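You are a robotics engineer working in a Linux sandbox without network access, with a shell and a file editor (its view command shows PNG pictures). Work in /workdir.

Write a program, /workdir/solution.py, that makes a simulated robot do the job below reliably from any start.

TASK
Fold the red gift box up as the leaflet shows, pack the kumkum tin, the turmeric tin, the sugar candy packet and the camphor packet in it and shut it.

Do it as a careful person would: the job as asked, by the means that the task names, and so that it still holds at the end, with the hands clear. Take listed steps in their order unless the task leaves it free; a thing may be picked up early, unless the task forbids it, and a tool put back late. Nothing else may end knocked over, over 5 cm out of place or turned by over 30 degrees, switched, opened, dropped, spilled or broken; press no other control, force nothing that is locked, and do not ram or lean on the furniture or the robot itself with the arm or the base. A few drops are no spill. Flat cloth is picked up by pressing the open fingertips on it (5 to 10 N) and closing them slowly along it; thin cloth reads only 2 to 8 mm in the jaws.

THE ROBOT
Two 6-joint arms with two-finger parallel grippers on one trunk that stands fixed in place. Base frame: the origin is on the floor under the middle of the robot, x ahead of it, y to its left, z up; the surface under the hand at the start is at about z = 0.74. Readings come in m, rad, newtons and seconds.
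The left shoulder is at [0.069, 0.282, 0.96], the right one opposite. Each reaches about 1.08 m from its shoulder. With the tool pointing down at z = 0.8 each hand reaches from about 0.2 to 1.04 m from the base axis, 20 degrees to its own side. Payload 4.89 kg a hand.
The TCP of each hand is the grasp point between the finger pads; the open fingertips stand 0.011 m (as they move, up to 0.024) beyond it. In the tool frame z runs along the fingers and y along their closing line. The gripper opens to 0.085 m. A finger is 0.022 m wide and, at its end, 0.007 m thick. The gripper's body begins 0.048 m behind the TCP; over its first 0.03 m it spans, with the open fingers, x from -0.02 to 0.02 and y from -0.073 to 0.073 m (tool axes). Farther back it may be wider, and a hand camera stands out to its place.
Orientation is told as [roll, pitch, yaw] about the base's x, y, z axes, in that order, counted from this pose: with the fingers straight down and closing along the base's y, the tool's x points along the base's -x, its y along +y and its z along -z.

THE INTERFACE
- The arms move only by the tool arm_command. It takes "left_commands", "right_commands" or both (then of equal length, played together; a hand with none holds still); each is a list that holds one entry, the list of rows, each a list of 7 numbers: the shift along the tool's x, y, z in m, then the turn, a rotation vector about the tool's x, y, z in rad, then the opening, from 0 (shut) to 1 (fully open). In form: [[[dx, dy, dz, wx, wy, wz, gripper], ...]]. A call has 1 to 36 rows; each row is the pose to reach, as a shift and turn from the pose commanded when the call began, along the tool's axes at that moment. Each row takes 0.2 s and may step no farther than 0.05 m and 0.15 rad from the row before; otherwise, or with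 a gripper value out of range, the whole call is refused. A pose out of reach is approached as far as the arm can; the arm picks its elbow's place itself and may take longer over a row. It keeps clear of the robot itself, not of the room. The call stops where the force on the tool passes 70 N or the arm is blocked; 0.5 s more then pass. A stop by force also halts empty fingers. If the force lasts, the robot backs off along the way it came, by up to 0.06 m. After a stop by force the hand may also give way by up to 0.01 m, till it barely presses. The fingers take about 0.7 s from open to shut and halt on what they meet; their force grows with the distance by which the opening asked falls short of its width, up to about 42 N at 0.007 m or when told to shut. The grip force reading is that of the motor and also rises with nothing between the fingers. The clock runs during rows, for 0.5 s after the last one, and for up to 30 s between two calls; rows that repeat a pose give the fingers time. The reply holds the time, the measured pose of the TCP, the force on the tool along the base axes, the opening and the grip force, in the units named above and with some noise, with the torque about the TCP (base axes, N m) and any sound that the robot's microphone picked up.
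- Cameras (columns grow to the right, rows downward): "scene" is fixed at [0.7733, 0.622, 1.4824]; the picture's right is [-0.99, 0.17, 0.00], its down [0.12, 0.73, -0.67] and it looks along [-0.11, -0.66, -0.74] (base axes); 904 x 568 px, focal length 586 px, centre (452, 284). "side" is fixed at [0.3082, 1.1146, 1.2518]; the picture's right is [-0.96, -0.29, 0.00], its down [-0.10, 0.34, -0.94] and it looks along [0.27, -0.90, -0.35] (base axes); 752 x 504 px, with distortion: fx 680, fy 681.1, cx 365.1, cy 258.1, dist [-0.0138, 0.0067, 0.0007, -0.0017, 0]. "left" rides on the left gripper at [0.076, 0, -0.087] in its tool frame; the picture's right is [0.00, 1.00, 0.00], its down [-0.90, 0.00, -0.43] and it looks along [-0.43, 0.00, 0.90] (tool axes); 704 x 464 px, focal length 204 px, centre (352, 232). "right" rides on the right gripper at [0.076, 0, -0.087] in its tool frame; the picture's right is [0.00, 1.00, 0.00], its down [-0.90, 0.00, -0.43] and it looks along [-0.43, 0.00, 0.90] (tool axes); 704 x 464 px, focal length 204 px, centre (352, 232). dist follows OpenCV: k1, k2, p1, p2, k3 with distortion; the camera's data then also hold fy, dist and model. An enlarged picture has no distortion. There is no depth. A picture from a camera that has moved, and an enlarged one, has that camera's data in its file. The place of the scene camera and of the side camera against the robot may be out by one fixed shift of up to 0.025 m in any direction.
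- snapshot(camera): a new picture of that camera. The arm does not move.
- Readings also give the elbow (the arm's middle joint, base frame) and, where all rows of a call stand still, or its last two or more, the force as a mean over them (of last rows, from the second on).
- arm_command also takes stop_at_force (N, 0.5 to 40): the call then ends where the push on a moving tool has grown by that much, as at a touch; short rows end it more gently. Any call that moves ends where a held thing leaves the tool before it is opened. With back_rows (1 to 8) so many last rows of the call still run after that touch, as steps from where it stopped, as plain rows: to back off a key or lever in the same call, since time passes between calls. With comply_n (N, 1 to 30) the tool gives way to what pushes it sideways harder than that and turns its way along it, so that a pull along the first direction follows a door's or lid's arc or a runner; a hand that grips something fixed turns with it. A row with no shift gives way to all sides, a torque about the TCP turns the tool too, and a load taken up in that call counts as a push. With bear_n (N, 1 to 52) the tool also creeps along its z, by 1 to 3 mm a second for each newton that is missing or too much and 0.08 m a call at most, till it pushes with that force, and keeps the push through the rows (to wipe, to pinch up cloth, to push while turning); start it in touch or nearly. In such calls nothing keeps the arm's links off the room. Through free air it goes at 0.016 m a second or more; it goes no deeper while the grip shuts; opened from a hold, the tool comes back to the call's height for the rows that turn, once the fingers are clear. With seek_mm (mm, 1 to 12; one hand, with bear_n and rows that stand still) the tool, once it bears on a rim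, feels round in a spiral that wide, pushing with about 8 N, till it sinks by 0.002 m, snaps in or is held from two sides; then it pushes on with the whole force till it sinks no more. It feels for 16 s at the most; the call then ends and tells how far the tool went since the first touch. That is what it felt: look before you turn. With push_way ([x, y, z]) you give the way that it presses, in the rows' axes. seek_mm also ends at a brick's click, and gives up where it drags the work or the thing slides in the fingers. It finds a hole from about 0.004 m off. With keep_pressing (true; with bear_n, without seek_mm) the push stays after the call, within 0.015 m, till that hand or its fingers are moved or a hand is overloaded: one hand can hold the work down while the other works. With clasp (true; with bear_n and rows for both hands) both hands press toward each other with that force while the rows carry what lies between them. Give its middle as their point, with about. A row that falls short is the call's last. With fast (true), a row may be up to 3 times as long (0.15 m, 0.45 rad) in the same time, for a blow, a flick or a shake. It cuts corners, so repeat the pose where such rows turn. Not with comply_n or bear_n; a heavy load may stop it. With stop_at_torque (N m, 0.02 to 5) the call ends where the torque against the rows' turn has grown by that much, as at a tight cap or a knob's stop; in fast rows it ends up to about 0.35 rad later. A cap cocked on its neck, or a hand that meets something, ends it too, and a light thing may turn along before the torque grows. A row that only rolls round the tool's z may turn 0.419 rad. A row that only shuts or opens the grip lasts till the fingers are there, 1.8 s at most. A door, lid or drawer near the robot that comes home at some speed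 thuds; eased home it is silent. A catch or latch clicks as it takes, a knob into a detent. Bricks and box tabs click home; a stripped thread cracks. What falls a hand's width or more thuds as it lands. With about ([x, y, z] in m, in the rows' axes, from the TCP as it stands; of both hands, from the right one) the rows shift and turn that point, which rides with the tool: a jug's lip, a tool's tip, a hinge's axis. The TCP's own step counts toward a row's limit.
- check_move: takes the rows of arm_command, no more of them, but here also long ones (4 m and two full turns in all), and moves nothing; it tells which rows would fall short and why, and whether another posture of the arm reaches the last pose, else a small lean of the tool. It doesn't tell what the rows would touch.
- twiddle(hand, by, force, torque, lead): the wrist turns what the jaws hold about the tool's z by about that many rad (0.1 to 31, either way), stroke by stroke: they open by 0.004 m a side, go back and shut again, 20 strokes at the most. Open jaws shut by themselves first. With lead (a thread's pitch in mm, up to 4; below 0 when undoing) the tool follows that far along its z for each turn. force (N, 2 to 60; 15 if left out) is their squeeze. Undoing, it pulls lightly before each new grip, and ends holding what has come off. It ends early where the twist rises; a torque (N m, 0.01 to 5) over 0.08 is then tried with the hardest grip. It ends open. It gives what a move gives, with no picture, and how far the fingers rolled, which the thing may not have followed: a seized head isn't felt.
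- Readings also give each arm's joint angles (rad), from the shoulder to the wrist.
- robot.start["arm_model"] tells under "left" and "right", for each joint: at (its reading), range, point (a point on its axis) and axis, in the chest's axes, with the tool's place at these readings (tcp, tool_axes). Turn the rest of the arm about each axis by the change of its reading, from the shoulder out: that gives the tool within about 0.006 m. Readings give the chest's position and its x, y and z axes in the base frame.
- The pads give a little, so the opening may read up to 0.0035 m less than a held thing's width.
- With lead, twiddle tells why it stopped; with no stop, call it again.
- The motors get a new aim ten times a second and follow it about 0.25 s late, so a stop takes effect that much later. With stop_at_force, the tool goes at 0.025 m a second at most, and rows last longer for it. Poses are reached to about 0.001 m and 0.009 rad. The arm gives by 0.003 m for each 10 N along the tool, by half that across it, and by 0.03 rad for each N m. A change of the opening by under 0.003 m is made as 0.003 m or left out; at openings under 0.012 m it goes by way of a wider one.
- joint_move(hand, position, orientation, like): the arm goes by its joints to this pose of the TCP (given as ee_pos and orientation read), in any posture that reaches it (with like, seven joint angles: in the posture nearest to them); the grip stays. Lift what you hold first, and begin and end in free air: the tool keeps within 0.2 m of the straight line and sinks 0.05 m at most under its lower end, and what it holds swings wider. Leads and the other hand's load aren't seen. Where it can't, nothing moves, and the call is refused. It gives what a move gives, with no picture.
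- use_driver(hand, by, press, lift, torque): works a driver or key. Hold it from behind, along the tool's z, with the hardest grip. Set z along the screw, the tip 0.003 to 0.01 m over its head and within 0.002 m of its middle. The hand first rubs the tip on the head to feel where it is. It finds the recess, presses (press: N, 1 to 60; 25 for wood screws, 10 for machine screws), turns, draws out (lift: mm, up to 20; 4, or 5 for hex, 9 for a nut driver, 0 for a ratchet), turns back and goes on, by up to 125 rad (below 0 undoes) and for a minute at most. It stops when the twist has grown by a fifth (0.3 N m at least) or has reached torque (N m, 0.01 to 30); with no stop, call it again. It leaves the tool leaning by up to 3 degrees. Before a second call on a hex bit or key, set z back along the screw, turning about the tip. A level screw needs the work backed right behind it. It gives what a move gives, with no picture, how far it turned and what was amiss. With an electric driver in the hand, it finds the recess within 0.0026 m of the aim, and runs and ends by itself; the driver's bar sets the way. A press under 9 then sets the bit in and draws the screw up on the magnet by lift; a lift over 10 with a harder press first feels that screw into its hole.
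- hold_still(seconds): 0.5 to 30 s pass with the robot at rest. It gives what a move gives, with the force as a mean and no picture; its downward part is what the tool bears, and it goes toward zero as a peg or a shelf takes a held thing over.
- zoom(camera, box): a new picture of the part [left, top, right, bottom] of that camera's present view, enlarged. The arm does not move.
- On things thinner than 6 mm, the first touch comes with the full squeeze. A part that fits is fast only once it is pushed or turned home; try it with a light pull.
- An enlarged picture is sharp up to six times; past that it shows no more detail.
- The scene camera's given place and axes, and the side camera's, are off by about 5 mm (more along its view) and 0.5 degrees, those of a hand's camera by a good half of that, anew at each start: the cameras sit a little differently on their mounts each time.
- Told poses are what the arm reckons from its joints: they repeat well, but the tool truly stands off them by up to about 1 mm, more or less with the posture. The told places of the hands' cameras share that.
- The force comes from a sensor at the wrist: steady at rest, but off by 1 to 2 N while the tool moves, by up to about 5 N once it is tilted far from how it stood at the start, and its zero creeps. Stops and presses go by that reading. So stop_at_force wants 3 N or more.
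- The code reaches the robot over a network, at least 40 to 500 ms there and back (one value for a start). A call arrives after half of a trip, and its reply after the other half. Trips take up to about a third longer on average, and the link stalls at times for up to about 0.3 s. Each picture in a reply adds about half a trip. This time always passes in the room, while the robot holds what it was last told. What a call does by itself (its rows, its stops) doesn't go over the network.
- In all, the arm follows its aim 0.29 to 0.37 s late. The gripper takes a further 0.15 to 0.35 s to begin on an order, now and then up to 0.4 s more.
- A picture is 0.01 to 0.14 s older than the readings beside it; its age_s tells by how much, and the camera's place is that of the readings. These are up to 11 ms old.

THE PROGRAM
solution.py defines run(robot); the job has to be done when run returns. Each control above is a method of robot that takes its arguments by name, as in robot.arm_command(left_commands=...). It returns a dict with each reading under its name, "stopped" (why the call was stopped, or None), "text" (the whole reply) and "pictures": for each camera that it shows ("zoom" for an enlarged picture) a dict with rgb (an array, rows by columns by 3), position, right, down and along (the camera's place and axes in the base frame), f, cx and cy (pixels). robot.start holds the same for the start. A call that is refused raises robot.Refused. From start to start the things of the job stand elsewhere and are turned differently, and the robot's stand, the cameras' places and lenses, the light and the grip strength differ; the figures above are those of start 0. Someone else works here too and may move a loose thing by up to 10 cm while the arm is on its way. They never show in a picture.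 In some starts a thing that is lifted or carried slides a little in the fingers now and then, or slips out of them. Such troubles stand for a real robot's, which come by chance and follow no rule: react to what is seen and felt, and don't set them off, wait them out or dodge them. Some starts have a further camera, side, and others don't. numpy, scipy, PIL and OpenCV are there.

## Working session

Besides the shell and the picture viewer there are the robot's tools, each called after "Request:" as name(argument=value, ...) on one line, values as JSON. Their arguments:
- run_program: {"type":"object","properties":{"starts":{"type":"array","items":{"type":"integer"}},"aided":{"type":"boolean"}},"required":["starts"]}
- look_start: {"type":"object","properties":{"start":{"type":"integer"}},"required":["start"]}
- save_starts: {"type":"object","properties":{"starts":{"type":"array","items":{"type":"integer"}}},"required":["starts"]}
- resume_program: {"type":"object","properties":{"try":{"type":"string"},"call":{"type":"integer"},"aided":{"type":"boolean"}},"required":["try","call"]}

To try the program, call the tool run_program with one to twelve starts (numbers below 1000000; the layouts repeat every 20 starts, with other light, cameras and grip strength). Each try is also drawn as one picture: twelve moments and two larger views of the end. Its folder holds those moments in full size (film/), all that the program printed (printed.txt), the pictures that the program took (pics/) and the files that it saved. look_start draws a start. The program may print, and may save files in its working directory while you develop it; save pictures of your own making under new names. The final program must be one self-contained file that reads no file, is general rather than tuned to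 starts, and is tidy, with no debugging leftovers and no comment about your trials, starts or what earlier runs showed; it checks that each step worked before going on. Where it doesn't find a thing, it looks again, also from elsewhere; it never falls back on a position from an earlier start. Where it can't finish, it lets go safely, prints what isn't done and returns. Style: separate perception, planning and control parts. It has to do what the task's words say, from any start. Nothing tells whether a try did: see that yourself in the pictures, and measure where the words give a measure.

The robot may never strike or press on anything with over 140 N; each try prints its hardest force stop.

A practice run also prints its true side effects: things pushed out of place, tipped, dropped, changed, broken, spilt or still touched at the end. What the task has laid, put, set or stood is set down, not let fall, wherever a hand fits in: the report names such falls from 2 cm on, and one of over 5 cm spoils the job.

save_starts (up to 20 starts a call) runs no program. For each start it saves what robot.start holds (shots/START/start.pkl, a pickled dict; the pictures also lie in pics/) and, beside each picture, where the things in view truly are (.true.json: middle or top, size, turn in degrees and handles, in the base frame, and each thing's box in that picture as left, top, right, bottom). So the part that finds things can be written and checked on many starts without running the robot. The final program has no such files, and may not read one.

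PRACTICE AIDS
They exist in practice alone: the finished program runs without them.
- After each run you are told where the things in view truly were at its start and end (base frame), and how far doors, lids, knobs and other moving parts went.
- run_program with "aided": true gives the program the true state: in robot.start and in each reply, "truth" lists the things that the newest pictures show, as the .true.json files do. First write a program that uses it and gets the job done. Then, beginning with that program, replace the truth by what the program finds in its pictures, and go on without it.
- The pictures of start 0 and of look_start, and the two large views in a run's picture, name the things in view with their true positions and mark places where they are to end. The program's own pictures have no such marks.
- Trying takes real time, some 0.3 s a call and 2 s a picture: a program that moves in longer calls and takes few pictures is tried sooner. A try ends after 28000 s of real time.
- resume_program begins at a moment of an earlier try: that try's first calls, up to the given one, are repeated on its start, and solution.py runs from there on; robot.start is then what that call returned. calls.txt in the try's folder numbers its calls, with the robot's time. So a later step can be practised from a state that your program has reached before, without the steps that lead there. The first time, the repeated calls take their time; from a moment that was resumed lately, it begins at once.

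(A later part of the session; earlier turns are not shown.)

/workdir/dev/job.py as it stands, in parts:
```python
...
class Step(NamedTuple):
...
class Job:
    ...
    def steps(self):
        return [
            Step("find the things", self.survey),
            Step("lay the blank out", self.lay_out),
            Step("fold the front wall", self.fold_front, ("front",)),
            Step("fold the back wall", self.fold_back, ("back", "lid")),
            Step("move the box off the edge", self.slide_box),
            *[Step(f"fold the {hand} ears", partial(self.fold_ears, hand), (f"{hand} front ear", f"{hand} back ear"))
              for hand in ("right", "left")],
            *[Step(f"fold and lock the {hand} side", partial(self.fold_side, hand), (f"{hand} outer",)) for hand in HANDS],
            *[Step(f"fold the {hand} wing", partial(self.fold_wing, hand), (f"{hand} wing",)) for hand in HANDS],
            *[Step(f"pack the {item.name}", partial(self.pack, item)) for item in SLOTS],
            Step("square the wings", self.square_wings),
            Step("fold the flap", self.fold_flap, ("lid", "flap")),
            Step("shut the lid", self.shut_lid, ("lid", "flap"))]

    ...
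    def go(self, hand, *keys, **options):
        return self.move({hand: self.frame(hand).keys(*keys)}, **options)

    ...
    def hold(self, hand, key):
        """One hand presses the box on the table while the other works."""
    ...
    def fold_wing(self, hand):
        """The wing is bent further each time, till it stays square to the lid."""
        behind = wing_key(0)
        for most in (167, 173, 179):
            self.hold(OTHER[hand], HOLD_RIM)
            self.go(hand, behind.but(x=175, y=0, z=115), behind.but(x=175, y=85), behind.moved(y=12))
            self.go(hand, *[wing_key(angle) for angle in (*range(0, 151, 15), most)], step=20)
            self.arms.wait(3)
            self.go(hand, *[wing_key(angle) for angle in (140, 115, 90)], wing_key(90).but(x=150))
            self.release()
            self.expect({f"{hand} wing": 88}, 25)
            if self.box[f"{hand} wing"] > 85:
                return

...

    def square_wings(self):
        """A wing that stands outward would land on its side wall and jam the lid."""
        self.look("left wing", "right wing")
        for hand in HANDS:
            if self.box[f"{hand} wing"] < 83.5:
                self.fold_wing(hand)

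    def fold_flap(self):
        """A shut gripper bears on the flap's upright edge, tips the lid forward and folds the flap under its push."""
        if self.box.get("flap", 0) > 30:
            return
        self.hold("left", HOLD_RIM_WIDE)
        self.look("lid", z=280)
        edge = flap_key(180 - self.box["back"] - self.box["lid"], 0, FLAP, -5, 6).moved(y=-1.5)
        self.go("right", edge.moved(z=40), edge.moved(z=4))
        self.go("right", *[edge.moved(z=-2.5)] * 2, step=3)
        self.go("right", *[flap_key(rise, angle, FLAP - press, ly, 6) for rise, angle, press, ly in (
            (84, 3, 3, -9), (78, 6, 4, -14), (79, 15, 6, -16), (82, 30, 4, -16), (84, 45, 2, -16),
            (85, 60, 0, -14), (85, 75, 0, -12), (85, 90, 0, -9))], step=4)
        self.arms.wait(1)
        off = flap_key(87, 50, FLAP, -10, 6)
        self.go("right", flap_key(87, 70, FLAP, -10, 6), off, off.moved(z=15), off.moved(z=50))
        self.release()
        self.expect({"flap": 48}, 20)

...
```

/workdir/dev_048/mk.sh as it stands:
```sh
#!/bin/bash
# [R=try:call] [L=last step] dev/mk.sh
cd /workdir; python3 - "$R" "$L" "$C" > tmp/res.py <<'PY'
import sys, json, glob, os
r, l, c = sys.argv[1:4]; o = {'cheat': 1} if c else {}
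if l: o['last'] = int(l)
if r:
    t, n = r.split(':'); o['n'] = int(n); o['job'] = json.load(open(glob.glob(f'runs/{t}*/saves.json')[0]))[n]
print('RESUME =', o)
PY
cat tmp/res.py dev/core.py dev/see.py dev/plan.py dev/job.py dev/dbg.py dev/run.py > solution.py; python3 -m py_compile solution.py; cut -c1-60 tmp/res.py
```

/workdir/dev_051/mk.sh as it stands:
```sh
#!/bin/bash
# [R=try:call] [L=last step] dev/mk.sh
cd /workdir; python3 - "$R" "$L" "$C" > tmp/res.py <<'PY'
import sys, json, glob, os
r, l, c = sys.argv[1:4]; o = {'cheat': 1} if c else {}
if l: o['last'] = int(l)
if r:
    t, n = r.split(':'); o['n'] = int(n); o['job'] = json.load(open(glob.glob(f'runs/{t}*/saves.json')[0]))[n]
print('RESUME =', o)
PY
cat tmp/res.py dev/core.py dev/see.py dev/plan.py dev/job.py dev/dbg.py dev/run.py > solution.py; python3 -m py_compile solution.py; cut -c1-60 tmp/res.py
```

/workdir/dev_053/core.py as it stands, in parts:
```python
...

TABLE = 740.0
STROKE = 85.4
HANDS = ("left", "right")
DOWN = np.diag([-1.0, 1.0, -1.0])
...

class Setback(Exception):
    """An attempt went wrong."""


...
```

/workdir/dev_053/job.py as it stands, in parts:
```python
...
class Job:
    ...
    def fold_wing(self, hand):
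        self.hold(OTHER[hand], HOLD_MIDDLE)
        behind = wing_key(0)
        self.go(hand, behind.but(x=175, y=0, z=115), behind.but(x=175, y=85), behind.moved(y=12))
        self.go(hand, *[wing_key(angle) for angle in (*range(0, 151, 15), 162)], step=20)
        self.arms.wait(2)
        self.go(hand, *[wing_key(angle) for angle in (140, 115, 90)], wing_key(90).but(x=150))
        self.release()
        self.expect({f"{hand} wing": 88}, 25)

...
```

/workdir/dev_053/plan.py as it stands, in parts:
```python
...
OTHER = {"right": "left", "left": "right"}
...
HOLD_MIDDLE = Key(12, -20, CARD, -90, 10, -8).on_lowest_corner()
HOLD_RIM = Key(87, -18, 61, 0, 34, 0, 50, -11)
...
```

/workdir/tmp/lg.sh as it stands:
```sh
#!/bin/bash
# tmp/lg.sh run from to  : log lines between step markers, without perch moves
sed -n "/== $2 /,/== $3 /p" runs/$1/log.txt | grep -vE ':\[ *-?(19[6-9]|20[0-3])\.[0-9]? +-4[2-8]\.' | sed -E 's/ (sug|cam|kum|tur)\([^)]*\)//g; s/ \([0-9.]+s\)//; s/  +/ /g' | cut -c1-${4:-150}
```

Request:
resume_program(try="053_start40", call=199, aided=true)

```text
start 40: the program ran to its end; ended at 508 s after 67 calls; force stops 0; side effects: none; picture: runs/054_start40/film.png
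truly, at the start (base frame, m): red gift box middle [0.721, 0.127, 0.741], turned 147.0 degrees; kumkum tin middle [0.549, 0.358, 0.752], turned -55.0 degrees; red gift box inside top [0.718, 0.124, 0.743], turned 147.0 degrees; turmeric tin middle [0.774, 0.337, 0.752], turned -82.0 degrees; sugar candy packet middle [0.494, -0.334, 0.752], turned 161.0 degrees; camphor packet middle [0.541, -0.21, 0.751], turned -175.0 degrees; red gift box tuck flap middle [0.588, -0.08, 0.741], turned to -0.0 degrees (shut 90.0, open 0.0); red gift box lid middle [0.631, -0.013, 0.741], turned to -0.0 degrees (shut 90.0, open 0.0); red gift box right lid wing middle [0.544, 0.041, 0.741], turned to 0.0 degrees (shut 90.0, open 0.0); red gift box left lid wing middle [0.716, -0.069, 0.741], turned to 0.0 degrees (shut 90.0, open 0.0); red gift box right inner wall middle [0.567, 0.225, 0.741], turned to 0.0 degrees (shut 90.0, open 0.0); red gift box right wall top middle [0.593, 0.209, 0.741], turned to 0.0 degrees (shut 90.0, open 0.0); red gift box right front ear middle [0.669, 0.258, 0.741], turned to -0.0 degrees (shut 90.0, open 0.0); red gift box right outer wall middle [0.619, 0.192, 0.741], turned to -0.0 degrees (shut 90.0, open 0.0); red gift box back wall middle [0.675, 0.056, 0.741], turned to -0.0 degrees (shut 90.0, open 0.0); red gift box right back ear middle [0.579, 0.119, 0.741], turned to 0.0 degrees (shut 90.0, open 0.0)
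truly, at the end (base frame, m): red gift box middle [0.45, 0.067, 0.741], turned -51.0 degrees; kumkum tin middle [0.525, 0.389, 0.752], turned -55.0 degrees; red gift box inside top [0.453, 0.069, 0.743], turned -51.0 degrees; turmeric tin middle [0.781, 0.42, 0.752], turned -70.0 degrees; sugar candy packet middle [0.494, -0.334, 0.752], turned 161.0 degrees; camphor packet middle [0.614, -0.345, 0.751], turned 180.0 degrees; red gift box right lid wing middle [0.556, 0.022, 0.853], turned to 0.0 degrees (shut 90.0, open 0.0); red gift box left lid wing middle [0.425, 0.179, 0.853], turned to 1.5 degrees (shut 90.0, open 0.0); red gift box tuck flap middle [0.488, 0.098, 0.93], turned to 0.6 degrees (shut 90.0, open 0.0); red gift box right wall top middle [0.507, -0.003, 0.797], turned to 82.6 degrees (shut 90.0, open 0.0); red gift box left wall top middle [0.392, 0.136, 0.797], turned to 89.8 degrees (shut 90.0, open 0.0); red gift box right front ear middle [0.482, -0.023, 0.768], turned to 89.5 degrees (shut 90.0, open 0.0); red gift box left front ear middle [0.368, 0.116, 0.768], turned to 89.5 degrees (shut 90.0, open 0.0); red gift box right outer wall middle [0.509, -0.006, 0.769], turned to 89.5 degrees (shut 90.0, open 0.0); red gift box left outer wall middle [0.39, 0.139, 0.769], turned to 89.5 degrees (shut 90.0, open 0.0); red gift box right inner wall middle [0.504, 0.0, 0.77], turned to 96.6 degrees (shut 90.0, open 0.0)
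truly, parts that move: red gift box tuck flap turns from 90 (shut) to 0 (open) degrees: -0 at the start, -0 to 3.7 on the way, 0.6 at the end; red gift box lid turns from 90 (shut) to 0 (open) degrees: -0 at the start, -9.2 to 13.7 on the way, 1.3 at the end; red gift box right lid wing turns from 90 (shut) to 0 (open) degrees: 0 at the start, 0 to 0.1 on the way, 0 at the end; red gift box left lid wing turns from 90 (shut) to 0 (open) degrees: 0 at the start, 0 to 1.6 on the way, 1.5 at the end; red gift box right inner wall turns from 90 (shut) to 0 (open) degrees: 0 at the start, 0 to 111.2 on the way, 96.6 at the end; red gift box right wall top turns from 90 (shut) to 0 (open) degrees: 0 at the start, 0 to 99 on the way, 82.6 at the end; red gift box right front ear turns from 90 (shut) to 0 (open) degrees: -0 at the start, -68.4 to 157.6 on the way, 89.5 at the end; red gift box right outer wall turns from 90 (shut) to 0 (open) degrees: -0 at the start, -0 to 90.4 on the way, 89.5 at the end
Trying to fold the left wing: the left wing stands at 3 degrees.
Trying to fold the right wing: left hand out of reach, approached as far as the arm can: row 10 (row 10: the arm would meet the robot's body; short by 0.01 m and 0.105 rad).
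Trying to fold the right wing: left hand out of reach, approached as far as the arm can: row 12 (row 12: the arm would meet the robot's body; short by 0.004 m and 0.052 rad).
Trying to fold the right wing: left hand out of reach, approached as far as the arm can: row 12 (row 12: the arm would meet the robot's body; short by 0.003 m and 0.035 rad).
Trying to fold the right wing: left hand out of reach, approached as far as the arm can: row 12 (row 12: the arm would meet the robot's body; short by 0.004 m and 0.052 rad).
FAILED 10 fold the right wing
```

```bash
cd /workdir; cut -c1-230 runs/054_start40/log.txt | head -40; echo; tmp/lg.sh 053_start40 199 226 200
```

```text
== 9 fold the left wing (call 199)
  [200] move 388s l:[-199.8  -44.9  169.3] e0.7 F[ 0.4 -0.3 -0.2] w0.0/28 red(531,40,741,-90,0) sug(494,-334,752,161,0) cam(614,-345,751,180,0) kum(525,389,752,-55,0) tur(781,420,752,-70,0) li=89 lo=90 lfe=90 lt=90 lbe=90 f=90 b=8
  [201] move 391s r:[114.  -17.5  99.5] e1.0 F[-0.6  0.7 -0.7] w50.2/0 rbe=90
  [202] move 393s l:[-200.   -44.9  169.3] e0.7 F[ 0.2 -0.3  0.1] w0.0/28 
  [203] box 0.93 l err [-0.6 -2.7] 0.5 f=90(90) b=87(89) lid=3(0) (0.0s)
  [204] move 394s r:[ 87.3 -18.1  67.7] e1.4 F[-0.4  0.9 -1.1] w50.2/0 
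  [205] move 396s r:[ 87.4 -17.   62.7] e10.2 F[ 0.7 -2.5 23.3] w51.5/6 red(531,40,742,-90,0) 
  [206] move 399s l:[-111.4   83.2  102.4] e0.8 F[ 0.8 -1.9  0.9] w0.0/29 red(531,40,741,-90,0) ro=90
  [209] move 404s l:[-50.6  36.5 102.1] e0.7 F[ 1.5 -2.2 -0.2] w0.0/29 red(493,59,741,-71,0) b=91 lid=2 lw=2 ro=90
  [210] wait 408s l:[-50.8  36.4 102. ] e0.6 F[ 1.5 -2.2 -0.2] w0.0/29 
  [211] move 409s l:[-149.2   24.9  102.4] e0.9 F[ 1.6 -1.7  0.2] w0.0/29 red(492,59,741,-71,0) 
  [212] move 413s r:[199.2 -45.3 169.3] e1.1 F[-0.2 -0.6 -0.3] w0.0/31 
  [213] move 416s l:[-199.7  -44.1  169.9] e0.9 F[-0.2 -0.2  0. ] w0.0/28 r:[199.2 -45.4 169.2] e1.2 F[-0.  -0.4 -0.1] w0.0/30 
  [215] box 0.83 lr err [-0.5 -1.1] 0.6 lw=3(2) f=92(90) b=88(91) lid=6(2) (0.8s)
SETBACK the left wing stands at 3 degrees
  [216] move 420s l:[-173.3   52.1  239.6] e0.7 F[-0.2  0.2 -0.1] w0.0/28 
  [217] move 421s l:[-200.4  -45.3  240.1] e0.5 F[-0.1  0.4  0.5] w0.0/28 
  [218] move 423s r:[203.  -79.4 239.6] e0.7 F[ 0.   0.  -0.1] w0.0/30 
  [219] move 424s r:[199.6 -44.4 239.6] e0.8 F[ 0.3 -0.7  0.2] w0.0/31 
  [220] move 426s l:[-200.2  -45.6  170. ] e0.7 F[0.3 0.3 0.1] w0.0/29 r:[199.9 -44.7 169.8] e0.4 F[-0.4 -0.   0.2] w0.0/30 
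  [222] box 0.83 lr err [-0.9 -1.5] 0.4 lw=2(2) f=92(90) b=88(91) lid=5(2) (0.2s)
  [223] move 430s r:[113.4 -17.9  99.6] e0.5 F[-1.7  1.2 -0.8] w50.2/0 
  [224] move 431s l:[-199.7  -44.7  170. ] e0.4 F[0.2 0.1 0.3] w0.0/29 
  [225] box 0.85 l err [-1.8 -2.1] 0.9 f=91(90) b=88(91) lid=5(2) (0.0s)
  [226] move 433s r:[ 87.2 -18.6  68.4] e0.9 F[-0.9  0.8 -1. ] w50.2/0 
  [227] move 435s r:[ 88.2 -16.8  62.9] e10.5 F[ 0.4 -3.  24.4] w51.2/7 red(493,59,742,-71,0) 
  [228] move 438s l:[-112.9   82.8  101.9] e1.0 F[ 0.1 -1.6  0.3] w0.0/28 red(493,59,741,-71,0) ro=90
  [231] move 444s l:[-50.8  36.1 101.9] e0.2 F[ 0.5 -3.4 -0.3] w0.0/28 red(451,66,741,-51,0) ro=90
  [232] wait 447s l:[-51.   36.1 102. ] e0.3 F[ 0.7 -3.3 -0.2] w0.0/28 
  [233] move 449s l:[-150.3   24.3  102.5] e0.9 F[ 1.4 -1.9 -0.5] w0.0/28 red(450,67,741,-50,0) 
  [234] move 453s r:[199.1 -45.1 169. ] e1.3 F[ 0.2 -0.4  0.3] w0.0/31 red(450,67,741,-51,0) 
  [235] move 455s l:[-200.   -45.5  170.5] e0.7 F[-0.3 -0.5  0.4] w0.0/29 r:[199.  -45.4 169. ] e1.5 F[ 0.2 -1.2  0.3] w0.0/31 
  [237] box 0.80 lr err [-0.9 -1.4] 1.2 lw=88(2) f=91(90) b=89(91) lid=4(1) (0.7s)
== 10 fold the right wing (call 237)
  [238] move 459s l:[-117.5  -11.9  107. ] e0.0 F[-0.3 -1.   0. ] w50.2/0  STOP left hand out of reach, approached as far as the a
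SETBACK left hand out of reach, approached as far as the arm can: row 10 (row 10: the arm would meet the robot's body; short by 0.01 m and 0.105 rad)
  [239] move 461s l:[-126.6  -12.9  121.3] e0.0 F[-0.6 -1.  -0.3] w50.2/0  STOP left hand out of reach, approached as far as the a
  [240] move 464s l:[-200.2  -44.6  239.3] e0.8 F[-0.1 -0.2  0. ] w0.0/31 
  [241] move 467s r:[202.9 -85.1 240.2] e0.5 F[-0.5 -0.3 -0.3] w0.0/31 
  [242] move 468s r:[200.3 -44.8 240.4] e0.5 F[-0.6 -0.8  0.4] w0.0/31 
```

```bash
cd /workdir; python3 - <<'E'
p='dev/job.py'; s=open(p).read()
old=s[s.index("    def square_wings(self):"):s.index("    def fold_flap(self):")]
s=s.replace(old,'')
s=s.replace('''            Step("square the wings", self.square_wings),
''','')
s=s.replace('''            self.hold(OTHER[hand], HOLD_RIM)
            self.go(hand, behind''','''            self.hold(OTHER[hand], HOLD_MIDDLE)
            self.go(hand, behind''')
open(p,'w').write(s)
E
R=053_start40:199 dev/mk.sh
```

```text
RESUME = {'n': 199, 'job': 'gASVNAUAAAAAAAAoSwl9lCiMBGxlZnSU
```

Request:
resume_program(try="053_start40", call=199, aided=true)

```text
start 40: the program ran to its end; ended at 644 s after 155 calls; force stops 0; side effects: none; picture: runs/055_start40/film.png
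truly, at the start (base frame, m): red gift box middle [0.721, 0.127, 0.741], turned 147.0 degrees; kumkum tin middle [0.549, 0.358, 0.752], turned -55.0 degrees; red gift box inside top [0.718, 0.124, 0.743], turned 147.0 degrees; turmeric tin middle [0.774, 0.337, 0.752], turned -82.0 degrees; sugar candy packet middle [0.494, -0.334, 0.752], turned 161.0 degrees; camphor packet middle [0.541, -0.21, 0.751], turned -175.0 degrees; red gift box tuck flap middle [0.588, -0.08, 0.741], turned to -0.0 degrees (shut 90.0, open 0.0); red gift box lid middle [0.631, -0.013, 0.741], turned to -0.0 degrees (shut 90.0, open 0.0); red gift box right lid wing middle [0.544, 0.041, 0.741], turned to 0.0 degrees (shut 90.0, open 0.0); red gift box left lid wing middle [0.716, -0.069, 0.741], turned to 0.0 degrees (shut 90.0, open 0.0); red gift box right inner wall middle [0.567, 0.225, 0.741], turned to 0.0 degrees (shut 90.0, open 0.0); red gift box right wall top middle [0.593, 0.209, 0.741], turned to 0.0 degrees (shut 90.0, open 0.0); red gift box right front ear middle [0.669, 0.258, 0.741], turned to -0.0 degrees (shut 90.0, open 0.0); red gift box right outer wall middle [0.619, 0.192, 0.741], turned to -0.0 degrees (shut 90.0, open 0.0); red gift box back wall middle [0.675, 0.056, 0.741], turned to -0.0 degrees (shut 90.0, open 0.0); red gift box right back ear middle [0.579, 0.119, 0.741], turned to 0.0 degrees (shut 90.0, open 0.0)
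truly, at the end (base frame, m): red gift box middle [0.533, 0.039, 0.741], turned -90.0 degrees; kumkum tin middle [0.511, 0.044, 0.755], turned -52.0 degrees; red gift box inside top [0.537, 0.039, 0.743], turned -90.0 degrees; turmeric tin middle [0.56, 0.044, 0.755], turned -75.0 degrees; sugar candy packet middle [0.529, -0.013, 0.755], turned 179.0 degrees; camphor packet middle [0.528, 0.096, 0.754], turned -180.0 degrees; red gift box right wall top middle [0.533, -0.051, 0.797], turned to 82.6 degrees (shut 90.0, open 0.0); red gift box left wall top middle [0.533, 0.129, 0.797], turned to 89.7 degrees (shut 90.0, open 0.0); red gift box right front ear middle [0.501, -0.051, 0.768], turned to 89.5 degrees (shut 90.0, open 0.0); red gift box right outer wall middle [0.533, -0.055, 0.769], turned to 89.5 degrees (shut 90.0, open 0.0); red gift box right lid wing middle [0.533, -0.043, 0.775], turned to 88.8 degrees (shut 90.0, open 0.0); red gift box left outer wall middle [0.533, 0.132, 0.769], turned to 89.5 degrees (shut 90.0, open 0.0); red gift box left lid wing middle [0.533, 0.121, 0.775], turned to 88.8 degrees (shut 90.0, open 0.0); red gift box right inner wall middle [0.533, -0.047, 0.77], turned to 96.6 degrees (shut 90.0, open 0.0); red gift box left inner wall middle [0.533, 0.125, 0.77], turned to 89.6 degrees (shut 90.0, open 0.0); red gift box left back ear middle [0.565, 0.129, 0.767], turned to 89.5 degrees (shut 90.0, open 0.0)
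truly, parts that move: red gift box tuck flap turns from 90 (shut) to 0 (open) degrees: -0 at the start, -0 to 101.7 on the way, 89.4 at the end; red gift box lid turns from 90 (shut) to 0 (open) degrees: -0 at the start, -2.8 to 90.2 on the way, 90.2 at the end; red gift box right lid wing turns from 90 (shut) to 0 (open) degrees: 0 at the start, 0 to 155 on the way, 88.8 at the end; red gift box left lid wing turns from 90 (shut) to 0 (open) degrees: 0 at the start, 0 to 151.9 on the way, 88.8 at the end; red gift box right inner wall turns from 90 (shut) to 0 (open) degrees: 0 at the start, 0 to 96.7 on the way, 96.6 at the end; red gift box right wall top turns from 90 (shut) to 0 (open) degrees: 0 at the start, 0 to 82.6 on the way, 82.6 at the end; red gift box right front ear turns from 90 (shut) to 0 (open) degrees: -0 at the start, -0 to 90 on the way, 89.5 at the end; red gift box right outer wall turns from 90 (shut) to 0 (open) degrees: -0 at the start, -0 to 90.4 on the way, 89.5 at the end
DONE {'ri': 96.6, 'rt': 82.6} [('sug', [52, -4], 15, 0), ('cam', [-57, -5], 14, 0), ('kum', [-5, -22], 15, 0), ('tur', [-5, 27], 15, 0)]
```

```bash
cd /workdir; cut -c1-190 runs/055_start40/log.txt | grep -v "^  \[[0-9]*\] move.*e[01]\.[0-9] F.*/[0-9]* $" | sed -n '1,30p'; echo ...; cut -c1-190 runs/055_start40/log.txt | tail -22
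```

```text
== 9 fold the left wing (call 199)
  [200] move 388s l:[-200.1  -44.5  169.1] e1.0 F[ 0.3 -0.3  0. ] w0.0/29 red(531,39,741,-90,0) sug(494,-334,752,161,0) cam(614,-345,751,180,0) kum(525,389,752,-55,0) tur(781,420,752,-70,0) 
  [203] box 0.94 l err [-1.6 -2.6] 0.6 f=90(90) b=87(89) lid=3(0) (0.0s)
  [205] move 394s r:[ 12.7 -20.4   2.4] e7.9 F[ 5.6 -5.1 20.3] w0.0/28 red(531,40,741,-90,0) 
  [207] move 400s l:[-50.7  34.4 102.7] e1.7 F[ 0.5 -3.5 -1.1] w0.0/28 lid=-3 lw=152
  [208] wait 404s l:[-50.9  34.5 102.8] e1.6 F[ 0.5 -3.1 -0.6] w0.0/28 
  [209] move 406s l:[-150.2   24.   102.4] e1.1 F[ 1.3 -2.   0.2] w0.0/29 lw=86
  [210] move 408s r:[200.  -44.1 169.5] e1.0 F[-0.1  0.   0.7] w0.0/30 lid=-1
  [213] box 0.87 lr err [-0.6 -1.2] 0.4 lw=85(86) f=91(90) b=87(89) lid=0(-1) (0.2s)
== 10 fold the right wing (call 213)
  [216] box 0.88 r err [-0.4 -1.3] 0.2 f=90(90) b=88(89) lid=-0(-1) (0.0s)
  [218] move 418s l:[-12.  -20.3   1.8] e7.3 F[-2.3 -4.3 18.8] w0.0/28 red(532,40,741,-90,0) 
  [220] move 424s r:[ 51.2  34.2 102.5] e1.7 F[ 1.3  0.5 -1.9] w0.0/29 lid=-3 rw=155
  [221] wait 428s r:[ 51.3  34.5 102.6] e1.5 F[ 0.6  0.2 -1.9] w0.0/29 
  [222] move 429s r:[149.5  24.6 101.8] e0.7 F[-0.1  0.6 -1.6] w0.0/29 rw=89
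  [223] move 432s l:[-199.9  -45.9  169.8] e0.9 F[0.3 0.3 0. ] w0.0/28 lid=-1
  [226] box 0.87 lr err [-0.4 -1.6] 0.2 rw=87(89) f=90(90) b=88(89) lid=-1(-1) (0.1s)
== 11 pack the sugar candy packet (call 226)
  [229] item 1.00 sug err [-0.7  0.6] 1 (0.0s)
  [232] move 442s r:[374.2 -37.6  11.2] e1.2 F[ 1.2 -0.7  0.7] w47.9/22 sug(494,-334,752,162,0) 
  [233] move 444s r:[374.2 -37.6  46. ] e1.2 F[ 1.2 -1.5 -0.7] w47.9/22 sug(494,-334,787,162,0) 
  [234] move 448s r:[23.9 -2.8 81.2] e2.0 F[ 1.3 -1.3 -0.2] w47.9/22 sug(528,17,822,-180,0) 
  [235] move 451s r:[23.  -2.8 13.9] e1.5 F[0.6 0.5 1.9] w47.9/22 sug(528,17,755,-180,0) 
  [240] box 0.89 lr err [-0.3 -1.8] 0.3 f=90(90) b=88(89) lid=-1(-1) (0.1s)
  [242] packed 0.91 sug err [-1.3  0.5] 0 (0.3s)
  [243] move 461s l:[-114.   -17.6  100.6] e1.0 F[-0.4 -1.7  0.5] w50.2/0 lfe=90 rfe=90 lbe=90
  [245] box 0.94 r err [-0.8 -1.7] 0.1 f=90(90) b=89(89) lid=-1(-1) (0.0s)
  [247] move 466s l:[-88.2 -17.   60.6] e8.2 F[-0.6 -3.9 22.2] w51.5/4 
  [248] move 468s r:[-7.8 -8.9 35.3] e0.8 F[ 1.2 -1.3  1. ] w0.0/30 lo=90
  [249] move 471s r:[25.9 -3.2 14.5] e0.6 F[ 1.  -1.1  0.7] w0.0/30 sug(529,-9,755,-180,0) 
...
  [330] move 589s r:[-29.9  61.3 219.5] e1.0 F[-0.2 -0.8  0.4] w0.0/28 red(533,39,742,-90,0) 
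  [331] move 591s r:[-29.8  61.6 215.5] e3.1 F[ 0.3 -0.4  5.9] w0.0/28 red(533,39,741,-90,0) 
  [332] move 597s r:[-30.2  -1.  164.7] e2.1 F[ 1.9 -2.2  3.7] w0.0/28 sug(529,-12,755,179,0) lid=4 tuck=89
  [333] wait 599s r:[-30.2  -0.9 164.5] e2.0 F[ 1.7 -1.6  3.7] w0.0/28 
  [334] move 600s r:[-29.8  13.1 247.7] e1.2 F[ 0.3 -1.1 -0.1] w0.0/29 lid=2 tuck=47
  [335] move 604s l:[-200.1  -44.8  169.5] e0.6 F[ 0.3 -0.7  0.1] w0.0/29 
  [336] move 606s l:[-200.1  -44.6  169.2] e0.9 F[ 0.4 -0.1  0.4] w0.0/29 r:[199.5 -44.5 169.4] e0.9 F[ 0.3 -0.6  0.4] w0.0/29 
  [338] box 0.85 lr err [-0.6 -1.9] 0.4 tuck=49(47) f=91(90) b=90(90) lid=0(2) (0.1s)
== 16 shut the lid (call 338)
  [339] move 610s l:[-102.9   -7.8  100. ] e0.3 F[ 0.3 -0.7  0.4] w69.6/0 
  [340] move 611s r:[199.9 -45.4 170.6] e0.7 F[-0.1 -1.  -0.1] w0.0/28 
  [341] box 0.96 r err [-1.2 -1.4] 0.2 f=91(90) b=90(90) lid=0(2) (0.0s)
  [342] move 613s l:[-87.2  -8.1  69.2] e0.3 F[ 0.3 -1.   1.1] w69.6/0 
  [343] move 614s l:[-87.1  -7.4  59.6] e7.1 F[ 0.3 -3.1 19.6] w71.6/7 
  [344] move 618s r:[-25.1  41.8 205.3] e0.7 F[-0.6 -0.6 -0.1] w48.5/0 
  [345] move 626s r:[-24.9 -33.4  72.5] e2.3 F[-0.4 -0.5  3.1] w39.3/1 cam(528,96,754,-180,0) f=90 b=91 lid=71 lw=88 tuck=102
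  [346] move 629s r:[-24.7 -36.4  56.5] e0.7 F[-1.  -0.4  2. ] w42.2/0 sug(529,-13,755,179,0) lid=90 tuck=90
  [347] wait 633s r:[-24.5 -36.4  56.4] e0.8 F[-0.6 -0.1  1.7] w42.2/0 tur(560,44,755,-75,0) 
  [348] move 635s r:[-25.  -36.7 120. ] e0.7 F[ 0.8 -0.7 -0.4] w42.2/0 
  [351] move 640s l:[-200.1  -45.   170. ] e0.1 F[ 0.3 -0.5  0. ] w0.0/30 
  [352] move 644s l:[-199.9  -44.9  170. ] e0.2 F[ 0.2 -0.1 -0. ] w0.0/30 r:[199.7 -44.4 169.8] e0.7 F[ 0.4 -0.5 -0.1] w0.0/30 
  [354] box 0.91 lr err [-0.6 -1. ] 0.3 lid=90(90) tuck=90(89) f=91(89) b=90(91) (0.2s)
```

```bash
cd /workdir; grep -h "^DONE" runs/05[13]*/printed.txt | cut -c1-80
```

```text
DONE {'lt': 83.7, 'li': 95.6, 'rt': 86.1, 'ri': 93.1} [('sug', [50, -5], 15, 0),
DONE {'li': 86.7} [('sug', [51, -4], 15, 0), ('cam', [-55, -5], 14, 0), ('kum', 
DONE {'rt': 86.5, 'ri': 92.7, 'lt': 83.5, 'li': 95.7} [('sug', [51, -5], 15, 0),
DONE {'ri': 93.2, 'lt': 86.9, 'rt': 86.0} [('sug', [50, -5], 15, 0), ('cam', [-5
DONE {'li': 86.7} [('sug', [51, -4], 15, 0), ('cam', [-56, -7], 14, 0), ('kum', 
DONE {} [('sug', [51, -4], 15, 0), ('cam', [-56, -6], 14, 0), ('kum', [-5, -24],
DONE {} [('sug', [49, -3], 15, 0), ('cam', [-57, -7], 14, 0), ('kum', [-7, -23],
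DONE {'rt': 93.0, 'ri': 86.2} [('sug', [51, -5], 15, 0), ('cam', [-56, -5], 14, 
DONE {} [('sug', [48, -5], 15, 0), ('cam', [-56, -6], 14, 0), ('kum', [-6, -23],
DONE {} [('sug', [51, -5], 15, 0), ('cam', [-54, -5], 14, 0), ('kum', [-5, -24],
DONE {'ri': 87.0} [('sug', [50, -4], 15, 0), ('cam', [-57, -8], 14, 0), ('kum', 
DONE {} [('sug', [51, -3], 15, 0), ('cam', [-58, -5], 14, 0), ('kum', [-5, -24],
DONE {'lt': 87.2} [('sug', [50, -4], 15, 0), ('cam', [-57, -4], 14, 0), ('kum', 
DONE {'li': 86.9} [('sug', [50, -5], 15, 0), ('cam', [-57, -4], 14, 0), ('kum', 
DONE {'li': 93.8, 'lt': 85.4} [('sug', [52, -6], 15, 0), ('cam', [-55, -7], 14, 
DONE {'rt': 92.9, 'ri': 86.4} [('sug', [52, -5], 15, 0), ('cam', [-56, -6], 14, 
DONE {'ri': 86.9} [('sug', [50, -6], 15, 0), ('cam', [-56, -6], 14, 0), ('kum', 
```

View /workdir/start0/pics/000_scene.png

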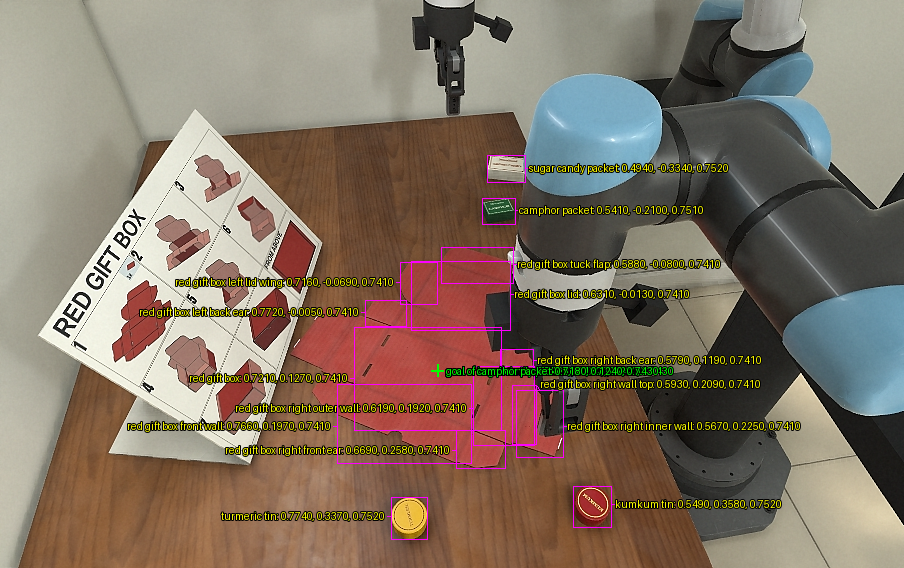

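```bash
cd /workdir; python3 - <<'E'
import re
p='dev/see.py'; s=open(p).read()
s=re.sub(r"\n *self\.(share|score) = [^\n]*","",s)
open(p,'w').write(s)
p='dev/core.py'; s=open(p).read()
s='''"""Folds the red gift box, packs the four things in it and shuts it.

The parts: geometry, control (Arms), the things' shapes, perception (Eyes), planning, and the job's steps (Job).
Lengths are in mm and angles in degrees.
"""
'''+s
s=s.replace('''TABLE = 740.0
STROKE = 85.4
''','''
# ---------------------------------------------------------------- geometry

TABLE = 740.0           # the height of the table's top
STROKE = 85.4           # the grippers' full opening
''')
s=s.replace('''class Setback(Exception):''','''# ---------------------------------------------------------------- control

class Setback(Exception):''')
open(p,'w').write(s)
E
cat > dev/final.sh <<'E'
#!/bin/bash
cd /workdir; cat dev/core.py dev/see.py dev/plan.py dev/job.py > solution.py; python3 -m py_compile solution.py; wc -l solution.py; md5sum solution.py
E
chmod +x dev/final.sh; dev/final.sh; python3 -m pyflakes solution.py 2>&1 | head; awk 'length>125' solution.py | wc -l; sed -n 1,30p solution.py
```

```text
1454 solution.py
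6d3657b8d90474631e8fb765c80ba2c4  solution.py
python3.13: No module named pyflakes
3
"""Folds the red gift box, packs the four things in it and shuts it.

The parts: geometry, control (Arms), the things' shapes, perception (Eyes), planning, and the job's steps (Job).
Lengths are in mm and angles in degrees.
"""
import contextlib
import copy
import itertools
import math
import re
from functools import partial
from typing import Callable, NamedTuple

import cv2
import numpy as np
from scipy.spatial.transform import Rotation


# ---------------------------------------------------------------- geometry

TABLE = 740.0           # the height of the table's top
STROKE = 85.4           # the grippers' full opening
HANDS = ("left", "right")
DOWN = np.diag([-1.0, 1.0, -1.0])


def sin(a):
    return math.sin(math.radians(a))
```

Request:
run_program(starts=[60,61,62,63,64,65,66,67,68,69,70,71])

```text
start 60: the program ran to its end; ended at 643 s after 369 calls; force stops 0; side effects: none; picture: runs/056_start60/film.png
truly, at the start (base frame, m): red gift box middle [0.721, 0.127, 0.741], turned 147.0 degrees; kumkum tin middle [0.549, 0.358, 0.752], turned -55.0 degrees; red gift box inside top [0.718, 0.124, 0.743], turned 147.0 degrees; turmeric tin middle [0.774, 0.337, 0.752], turned -82.0 degrees; sugar candy packet middle [0.494, -0.334, 0.752], turned 161.0 degrees; camphor packet middle [0.541, -0.21, 0.751], turned -175.0 degrees; red gift box tuck flap middle [0.588, -0.08, 0.741], turned to -0.0 degrees (shut 90.0, open 0.0); red gift box lid middle [0.631, -0.013, 0.741], turned to -0.0 degrees (shut 90.0, open 0.0); red gift box right lid wing middle [0.544, 0.041, 0.741], turned to 0.0 degrees (shut 90.0, open 0.0); red gift box left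 lid wing middle [0.716, -0.069, 0.741], turned to 0.0 degrees (shut 90.0, open 0.0); red gift box right front ear middle [0.669, 0.258, 0.741], turned to -0.0 degrees (shut 90.0, open 0.0); red gift box back wall middle [0.675, 0.056, 0.741], turned to -0.0 degrees (shut 90.0, open 0.0); red gift box right back ear middle [0.579, 0.119, 0.741], turned to 0.0 degrees (shut 90.0, open 0.0); red gift box right inner wall middle [0.567, 0.225, 0.741], turned to 0.0 degrees (shut 90.0, open 0.0); red gift box right wall top middle [0.593, 0.209, 0.741], turned to 0.0 degrees (shut 90.0, open 0.0); red gift box left back ear middle [0.772, -0.005, 0.741], turned to 0.0 degrees (shut 90.0, open 0.0)
truly, at the end (base frame, m): red gift box middle [0.521, 0.038, 0.741], turned -89.0 degrees; kumkum tin middle [0.498, 0.043, 0.755], turned -51.0 degrees; red gift box inside top [0.525, 0.038, 0.743], turned -89.0 degrees; turmeric tin middle [0.546, 0.045, 0.755], turned -76.0 degrees; sugar candy packet middle [0.518, -0.012, 0.755], turned -178.0 degrees; camphor packet middle [0.513, 0.095, 0.754], turned 180.0 degrees; red gift box right wall top middle [0.523, -0.052, 0.797], turned to 90.2 degrees (shut 90.0, open 0.0); red gift box left wall top middle [0.519, 0.128, 0.797], turned to 90.1 degrees (shut 90.0, open 0.0); red gift box right front ear middle [0.491, -0.053, 0.768], turned to 89.5 degrees (shut 90.0, open 0.0); red gift box left front ear middle [0.487, 0.128, 0.768], turned to 89.5 degrees (shut 90.0, open 0.0); red gift box right outer wall middle [0.523, -0.055, 0.769], turned to 89.5 degrees (shut 90.0, open 0.0); red gift box left outer wall middle [0.519, 0.132, 0.769], turned to 89.5 degrees (shut 90.0, open 0.0); red gift box right lid wing middle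 [0.523, -0.044, 0.775], turned to 90.1 degrees (shut 90.0, open 0.0); red gift box left lid wing middle [0.519, 0.12, 0.775], turned to 90.7 degrees (shut 90.0, open 0.0); red gift box right inner wall middle [0.523, -0.048, 0.769], turned to 89.0 degrees (shut 90.0, open 0.0); red gift box left inner wall middle [0.519, 0.125, 0.769], turned to 89.1 degrees (shut 90.0, open 0.0)
truly, parts that move: red gift box tuck flap turns from 90 (shut) to 0 (open) degrees: -0 at the start, -0 to 103.4 on the way, 89.2 at the end; red gift box lid turns from 90 (shut) to 0 (open) degrees: -0 at the start, -8.1 to 90.4 on the way, 90.4 at the end; red gift box right lid wing turns from 90 (shut) to 0 (open) degrees: 0 at the start, 0 to 157.9 on the way, 90.1 at the end; red gift box left lid wing turns from 90 (shut) to 0 (open) degrees: 0 at the start, 0 to 158.8 on the way, 90.7 at the end; red gift box right front ear turns from 90 (shut) to 0 (open) degrees: -0 at the start, -69.8 to 158 on the way, 89.5 at the end; red gift box back wall turns from 90 (shut) to 0 (open) degrees: -0 at the start, -0 to 159.8 on the way, 91 at the end; red gift box right back ear turns from 90 (shut) to 0 (open) degrees: 0 at the start, -69.4 to 153.7 on the way, 89.5 at the end; red gift box right inner wall turns from 90 (shut) to 0 (open) degrees: 0 at the start, 0 to 109.9 on the way, 89 at the end
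The box is folded, packed and shut.

start 61: the program ran to its end; ended at 809 s after 434 calls; force stops 0; side effects: none; picture: runs/056_start61/film.png
truly, at the start (base frame, m): red gift box middle [0.602, -0.115, 0.741], turned -29.0 degrees; kumkum tin middle [0.464, 0.101, 0.752], turned 82.0 degrees; red gift box inside top [0.604, -0.112, 0.743], turned -29.0 degrees; turmeric tin middle [0.549, 0.193, 0.752], turned -101.0 degrees; sugar candy packet middle [0.689, -0.398, 0.752], turned -158.0 degrees; camphor packet middle [0.511, -0.415, 0.751], turned 54.0 degrees; red gift box left lid wing middle [0.594, 0.081, 0.741], turned to 0.0 degrees (shut 90.0, open 0.0); red gift box right front ear middle [0.662, -0.244, 0.741], turned to -0.0 degrees (shut 90.0, open 0.0); red gift box left back ear middle [0.542, 0.013, 0.741], turned to 0.0 degrees (shut 90.0, open 0.0); red gift box front wall middle [0.561, -0.189, 0.741], turned to 0.0 degrees (shut 90.0, open 0.0); red gift box lid middle [0.683, 0.03, 0.741], turned to -0.0 degrees (shut 90.0, open 0.0); red gift box tuck flap middle [0.721, 0.099, 0.741], turned to -0.0 degrees (shut 90.0, open 0.0); red gift box right outer wall middle [0.707, -0.174, 0.741], turned to -0.0 degrees (shut 90.0, open 0.0); red gift box right wall top middle [0.734, -0.189, 0.741], turned to 0.0 degrees (shut 90.0, open 0.0); red gift box left inner wall middle [0.443, -0.027, 0.741], turned to 0.0 degrees (shut 90.0, open 0.0); red gift box left wall top middle [0.469, -0.041, 0.741], turned to 0.0 degrees (shut 90.0, open 0.0)
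truly, at the end (base frame, m): red gift box middle [0.535, -0.01, 0.741], turned -93.0 degrees; kumkum tin middle [0.513, -0.002, 0.755], turned 141.0 degrees; red gift box inside top [0.539, -0.01, 0.743], turned -93.0 degrees; turmeric tin middle [0.56, -0.005, 0.755], turned -81.0 degrees; sugar candy packet middle [0.525, -0.069, 0.755], turned 177.0 degrees; camphor packet middle [0.53, 0.049, 0.754], turned 176.0 degrees; red gift box left wall top middle [0.54, 0.081, 0.797], turned to 89.5 degrees (shut 90.0, open 0.0); red gift box left lid wing middle [0.536, 0.073, 0.794], turned to 89.3 degrees (shut 90.0, open 0.0); red gift box left front ear middle [0.508, 0.082, 0.768], turned to 89.5 degrees (shut 90.0, open 0.0); red gift box left outer wall middle [0.541, 0.084, 0.769], turned to 89.5 degrees (shut 90.0, open 0.0); red gift box left inner wall middle [0.54, 0.077, 0.77], turned to 89.7 degrees (shut 90.0, open 0.0); red gift box left back ear middle [0.572, 0.079, 0.767], turned to 89.5 degrees (shut 90.0, open 0.0); red gift box right wall top middle [0.529, -0.1, 0.796], turned to 93.3 degrees (shut 90.0, open 0.0); red gift box tuck flap middle [0.484, -0.006, 0.805], turned to 101.2 degrees (shut 90.0, open 0.0); red gift box lid middle [0.538, -0.01, 0.813], turned to 72.0 degrees (shut 90.0, open 0.0); red gift box right lid wing middle [0.526, -0.091, 0.794], turned to 89.8 degrees (shut 90.0, open 0.0)
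truly, parts that move: red gift box left lid wing turns from 90 (shut) to 0 (open) degrees: 0 at the start, 0 to 156.8 on the way, 89.3 at the end; red gift box right front ear turns from 90 (shut) to 0 (open) degrees: -0 at the start, -71.4 to 157.4 on the way, 89.5 at the end; red gift box left back ear turns from 90 (shut) to 0 (open) degrees: 0 at the start, -71.2 to 154.5 on the way, 89.5 at the end; red gift box front wall turns from 90 (shut) to 0 (open) degrees: 0 at the start, -0.1 to 158.7 on the way, 89.3 at the end; red gift box lid turns from 90 (shut) to 0 (open) degrees: -0 at the start, -9 to 72.4 on the way, 72 at the end; red gift box tuck flap turns from 90 (shut) to 0 (open) degrees: -0 at the start, -0 to 104.4 on the way, 101.2 at the end; red gift box right outer wall turns from 90 (shut) to 0 (open) degrees: -0 at the start, -0 to 90.4 on the way, 89.5 at the end; red gift box right wall top turns from 90 (shut) to 0 (open) degrees: 0 at the start, 0 to 98.9 on the way, 93.3 at the end
Trying to pack the camphor packet: stopped in row 15 (right hand): the held thing left the tool; the commanded pose is now the measured one.
Trying to shut the lid: the lid doesn't go down.
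Trying to shut the lid: the lid doesn't go down.
Trying to shut the lid: the lid doesn't go down.
Trying to shut the lid: the lid doesn't go down.
Not done: shut the lid.

start 62: the program ran to its end; ended at 676 s after 343 calls; force stops 0; side effects: none; picture: runs/056_start62/film.png
truly, at the start (base frame, m): red gift box middle [0.53, 0.026, 0.741], turned -107.0 degrees; kumkum tin middle [0.506, 0.32, 0.752], turned -39.0 degrees; red gift box inside top [0.534, 0.024, 0.743], turned -107.0 degrees; turmeric tin middle [0.809, 0.156, 0.752], turned 91.0 degrees; sugar candy packet middle [0.582, -0.348, 0.752], turned 104.0 degrees; camphor packet middle [0.655, -0.213, 0.751], turned 29.0 degrees; red gift box left front ear middle [0.484, 0.159, 0.741], turned to -0.0 degrees (shut 90.0, open 0.0); red gift box left wall top middle [0.574, 0.171, 0.741], turned to 0.0 degrees (shut 90.0, open 0.0); red gift box left inner wall middle [0.582, 0.2, 0.741], turned to 0.0 degrees (shut 90.0, open 0.0); red gift box left outer wall middle [0.565, 0.142, 0.741], turned to -0.0 degrees (shut 90.0, open 0.0); red gift box left back ear middle [0.642, 0.112, 0.741], turned to 0.0 degrees (shut 90.0, open 0.0); red gift box front wall middle [0.45, 0.049, 0.741], turned to 0.0 degrees (shut 90.0, open 0.0); red gift box back wall middle [0.611, 0.002, 0.741], turned to -0.0 degrees (shut 90.0, open 0.0); red gift box left lid wing middle [0.72, 0.076, 0.741], turned to 0.0 degrees (shut 90.0, open 0.0); red gift box right lid wing middle [0.662, -0.12, 0.741], turned to 0.0 degrees (shut 90.0, open 0.0); red gift box lid middle [0.69, -0.022, 0.741], turned to -0.0 degrees (shut 90.0, open 0.0)
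truly, at the end (base frame, m): red gift box middle [0.519, 0.038, 0.741], turned -91.0 degrees; kumkum tin middle [0.496, 0.044, 0.755], turned -27.0 degrees; red gift box inside top [0.523, 0.038, 0.743], turned -91.0 degrees; turmeric tin middle [0.543, 0.044, 0.755], turned 116.0 degrees; sugar candy packet middle [0.514, -0.018, 0.755], turned 179.0 degrees; camphor packet middle [0.511, 0.096, 0.754], turned 2.0 degrees; red gift box right wall top middle [0.517, -0.052, 0.797], turned to 89.9 degrees (shut 90.0, open 0.0); red gift box left wall top middle [0.521, 0.129, 0.797], turned to 88.4 degrees (shut 90.0, open 0.0); red gift box left front ear middle [0.489, 0.129, 0.768], turned to 89.5 degrees (shut 90.0, open 0.0); red gift box right front ear middle [0.485, -0.051, 0.768], turned to 89.5 degrees (shut 90.0, open 0.0); red gift box right outer wall middle [0.517, -0.055, 0.769], turned to 89.5 degrees (shut 90.0, open 0.0); red gift box left outer wall middle [0.521, 0.132, 0.769], turned to 89.5 degrees (shut 90.0, open 0.0); red gift box right lid wing middle [0.517, -0.044, 0.775], turned to 88.8 degrees (shut 90.0, open 0.0); red gift box left lid wing middle [0.52, 0.12, 0.775], turned to 91.2 degrees (shut 90.0, open 0.0); red gift box left inner wall middle [0.521, 0.125, 0.77], turned to 90.8 degrees (shut 90.0, open 0.0); red gift box right inner wall middle [0.517, -0.048, 0.77], turned to 89.4 degrees (shut 90.0, open 0.0)
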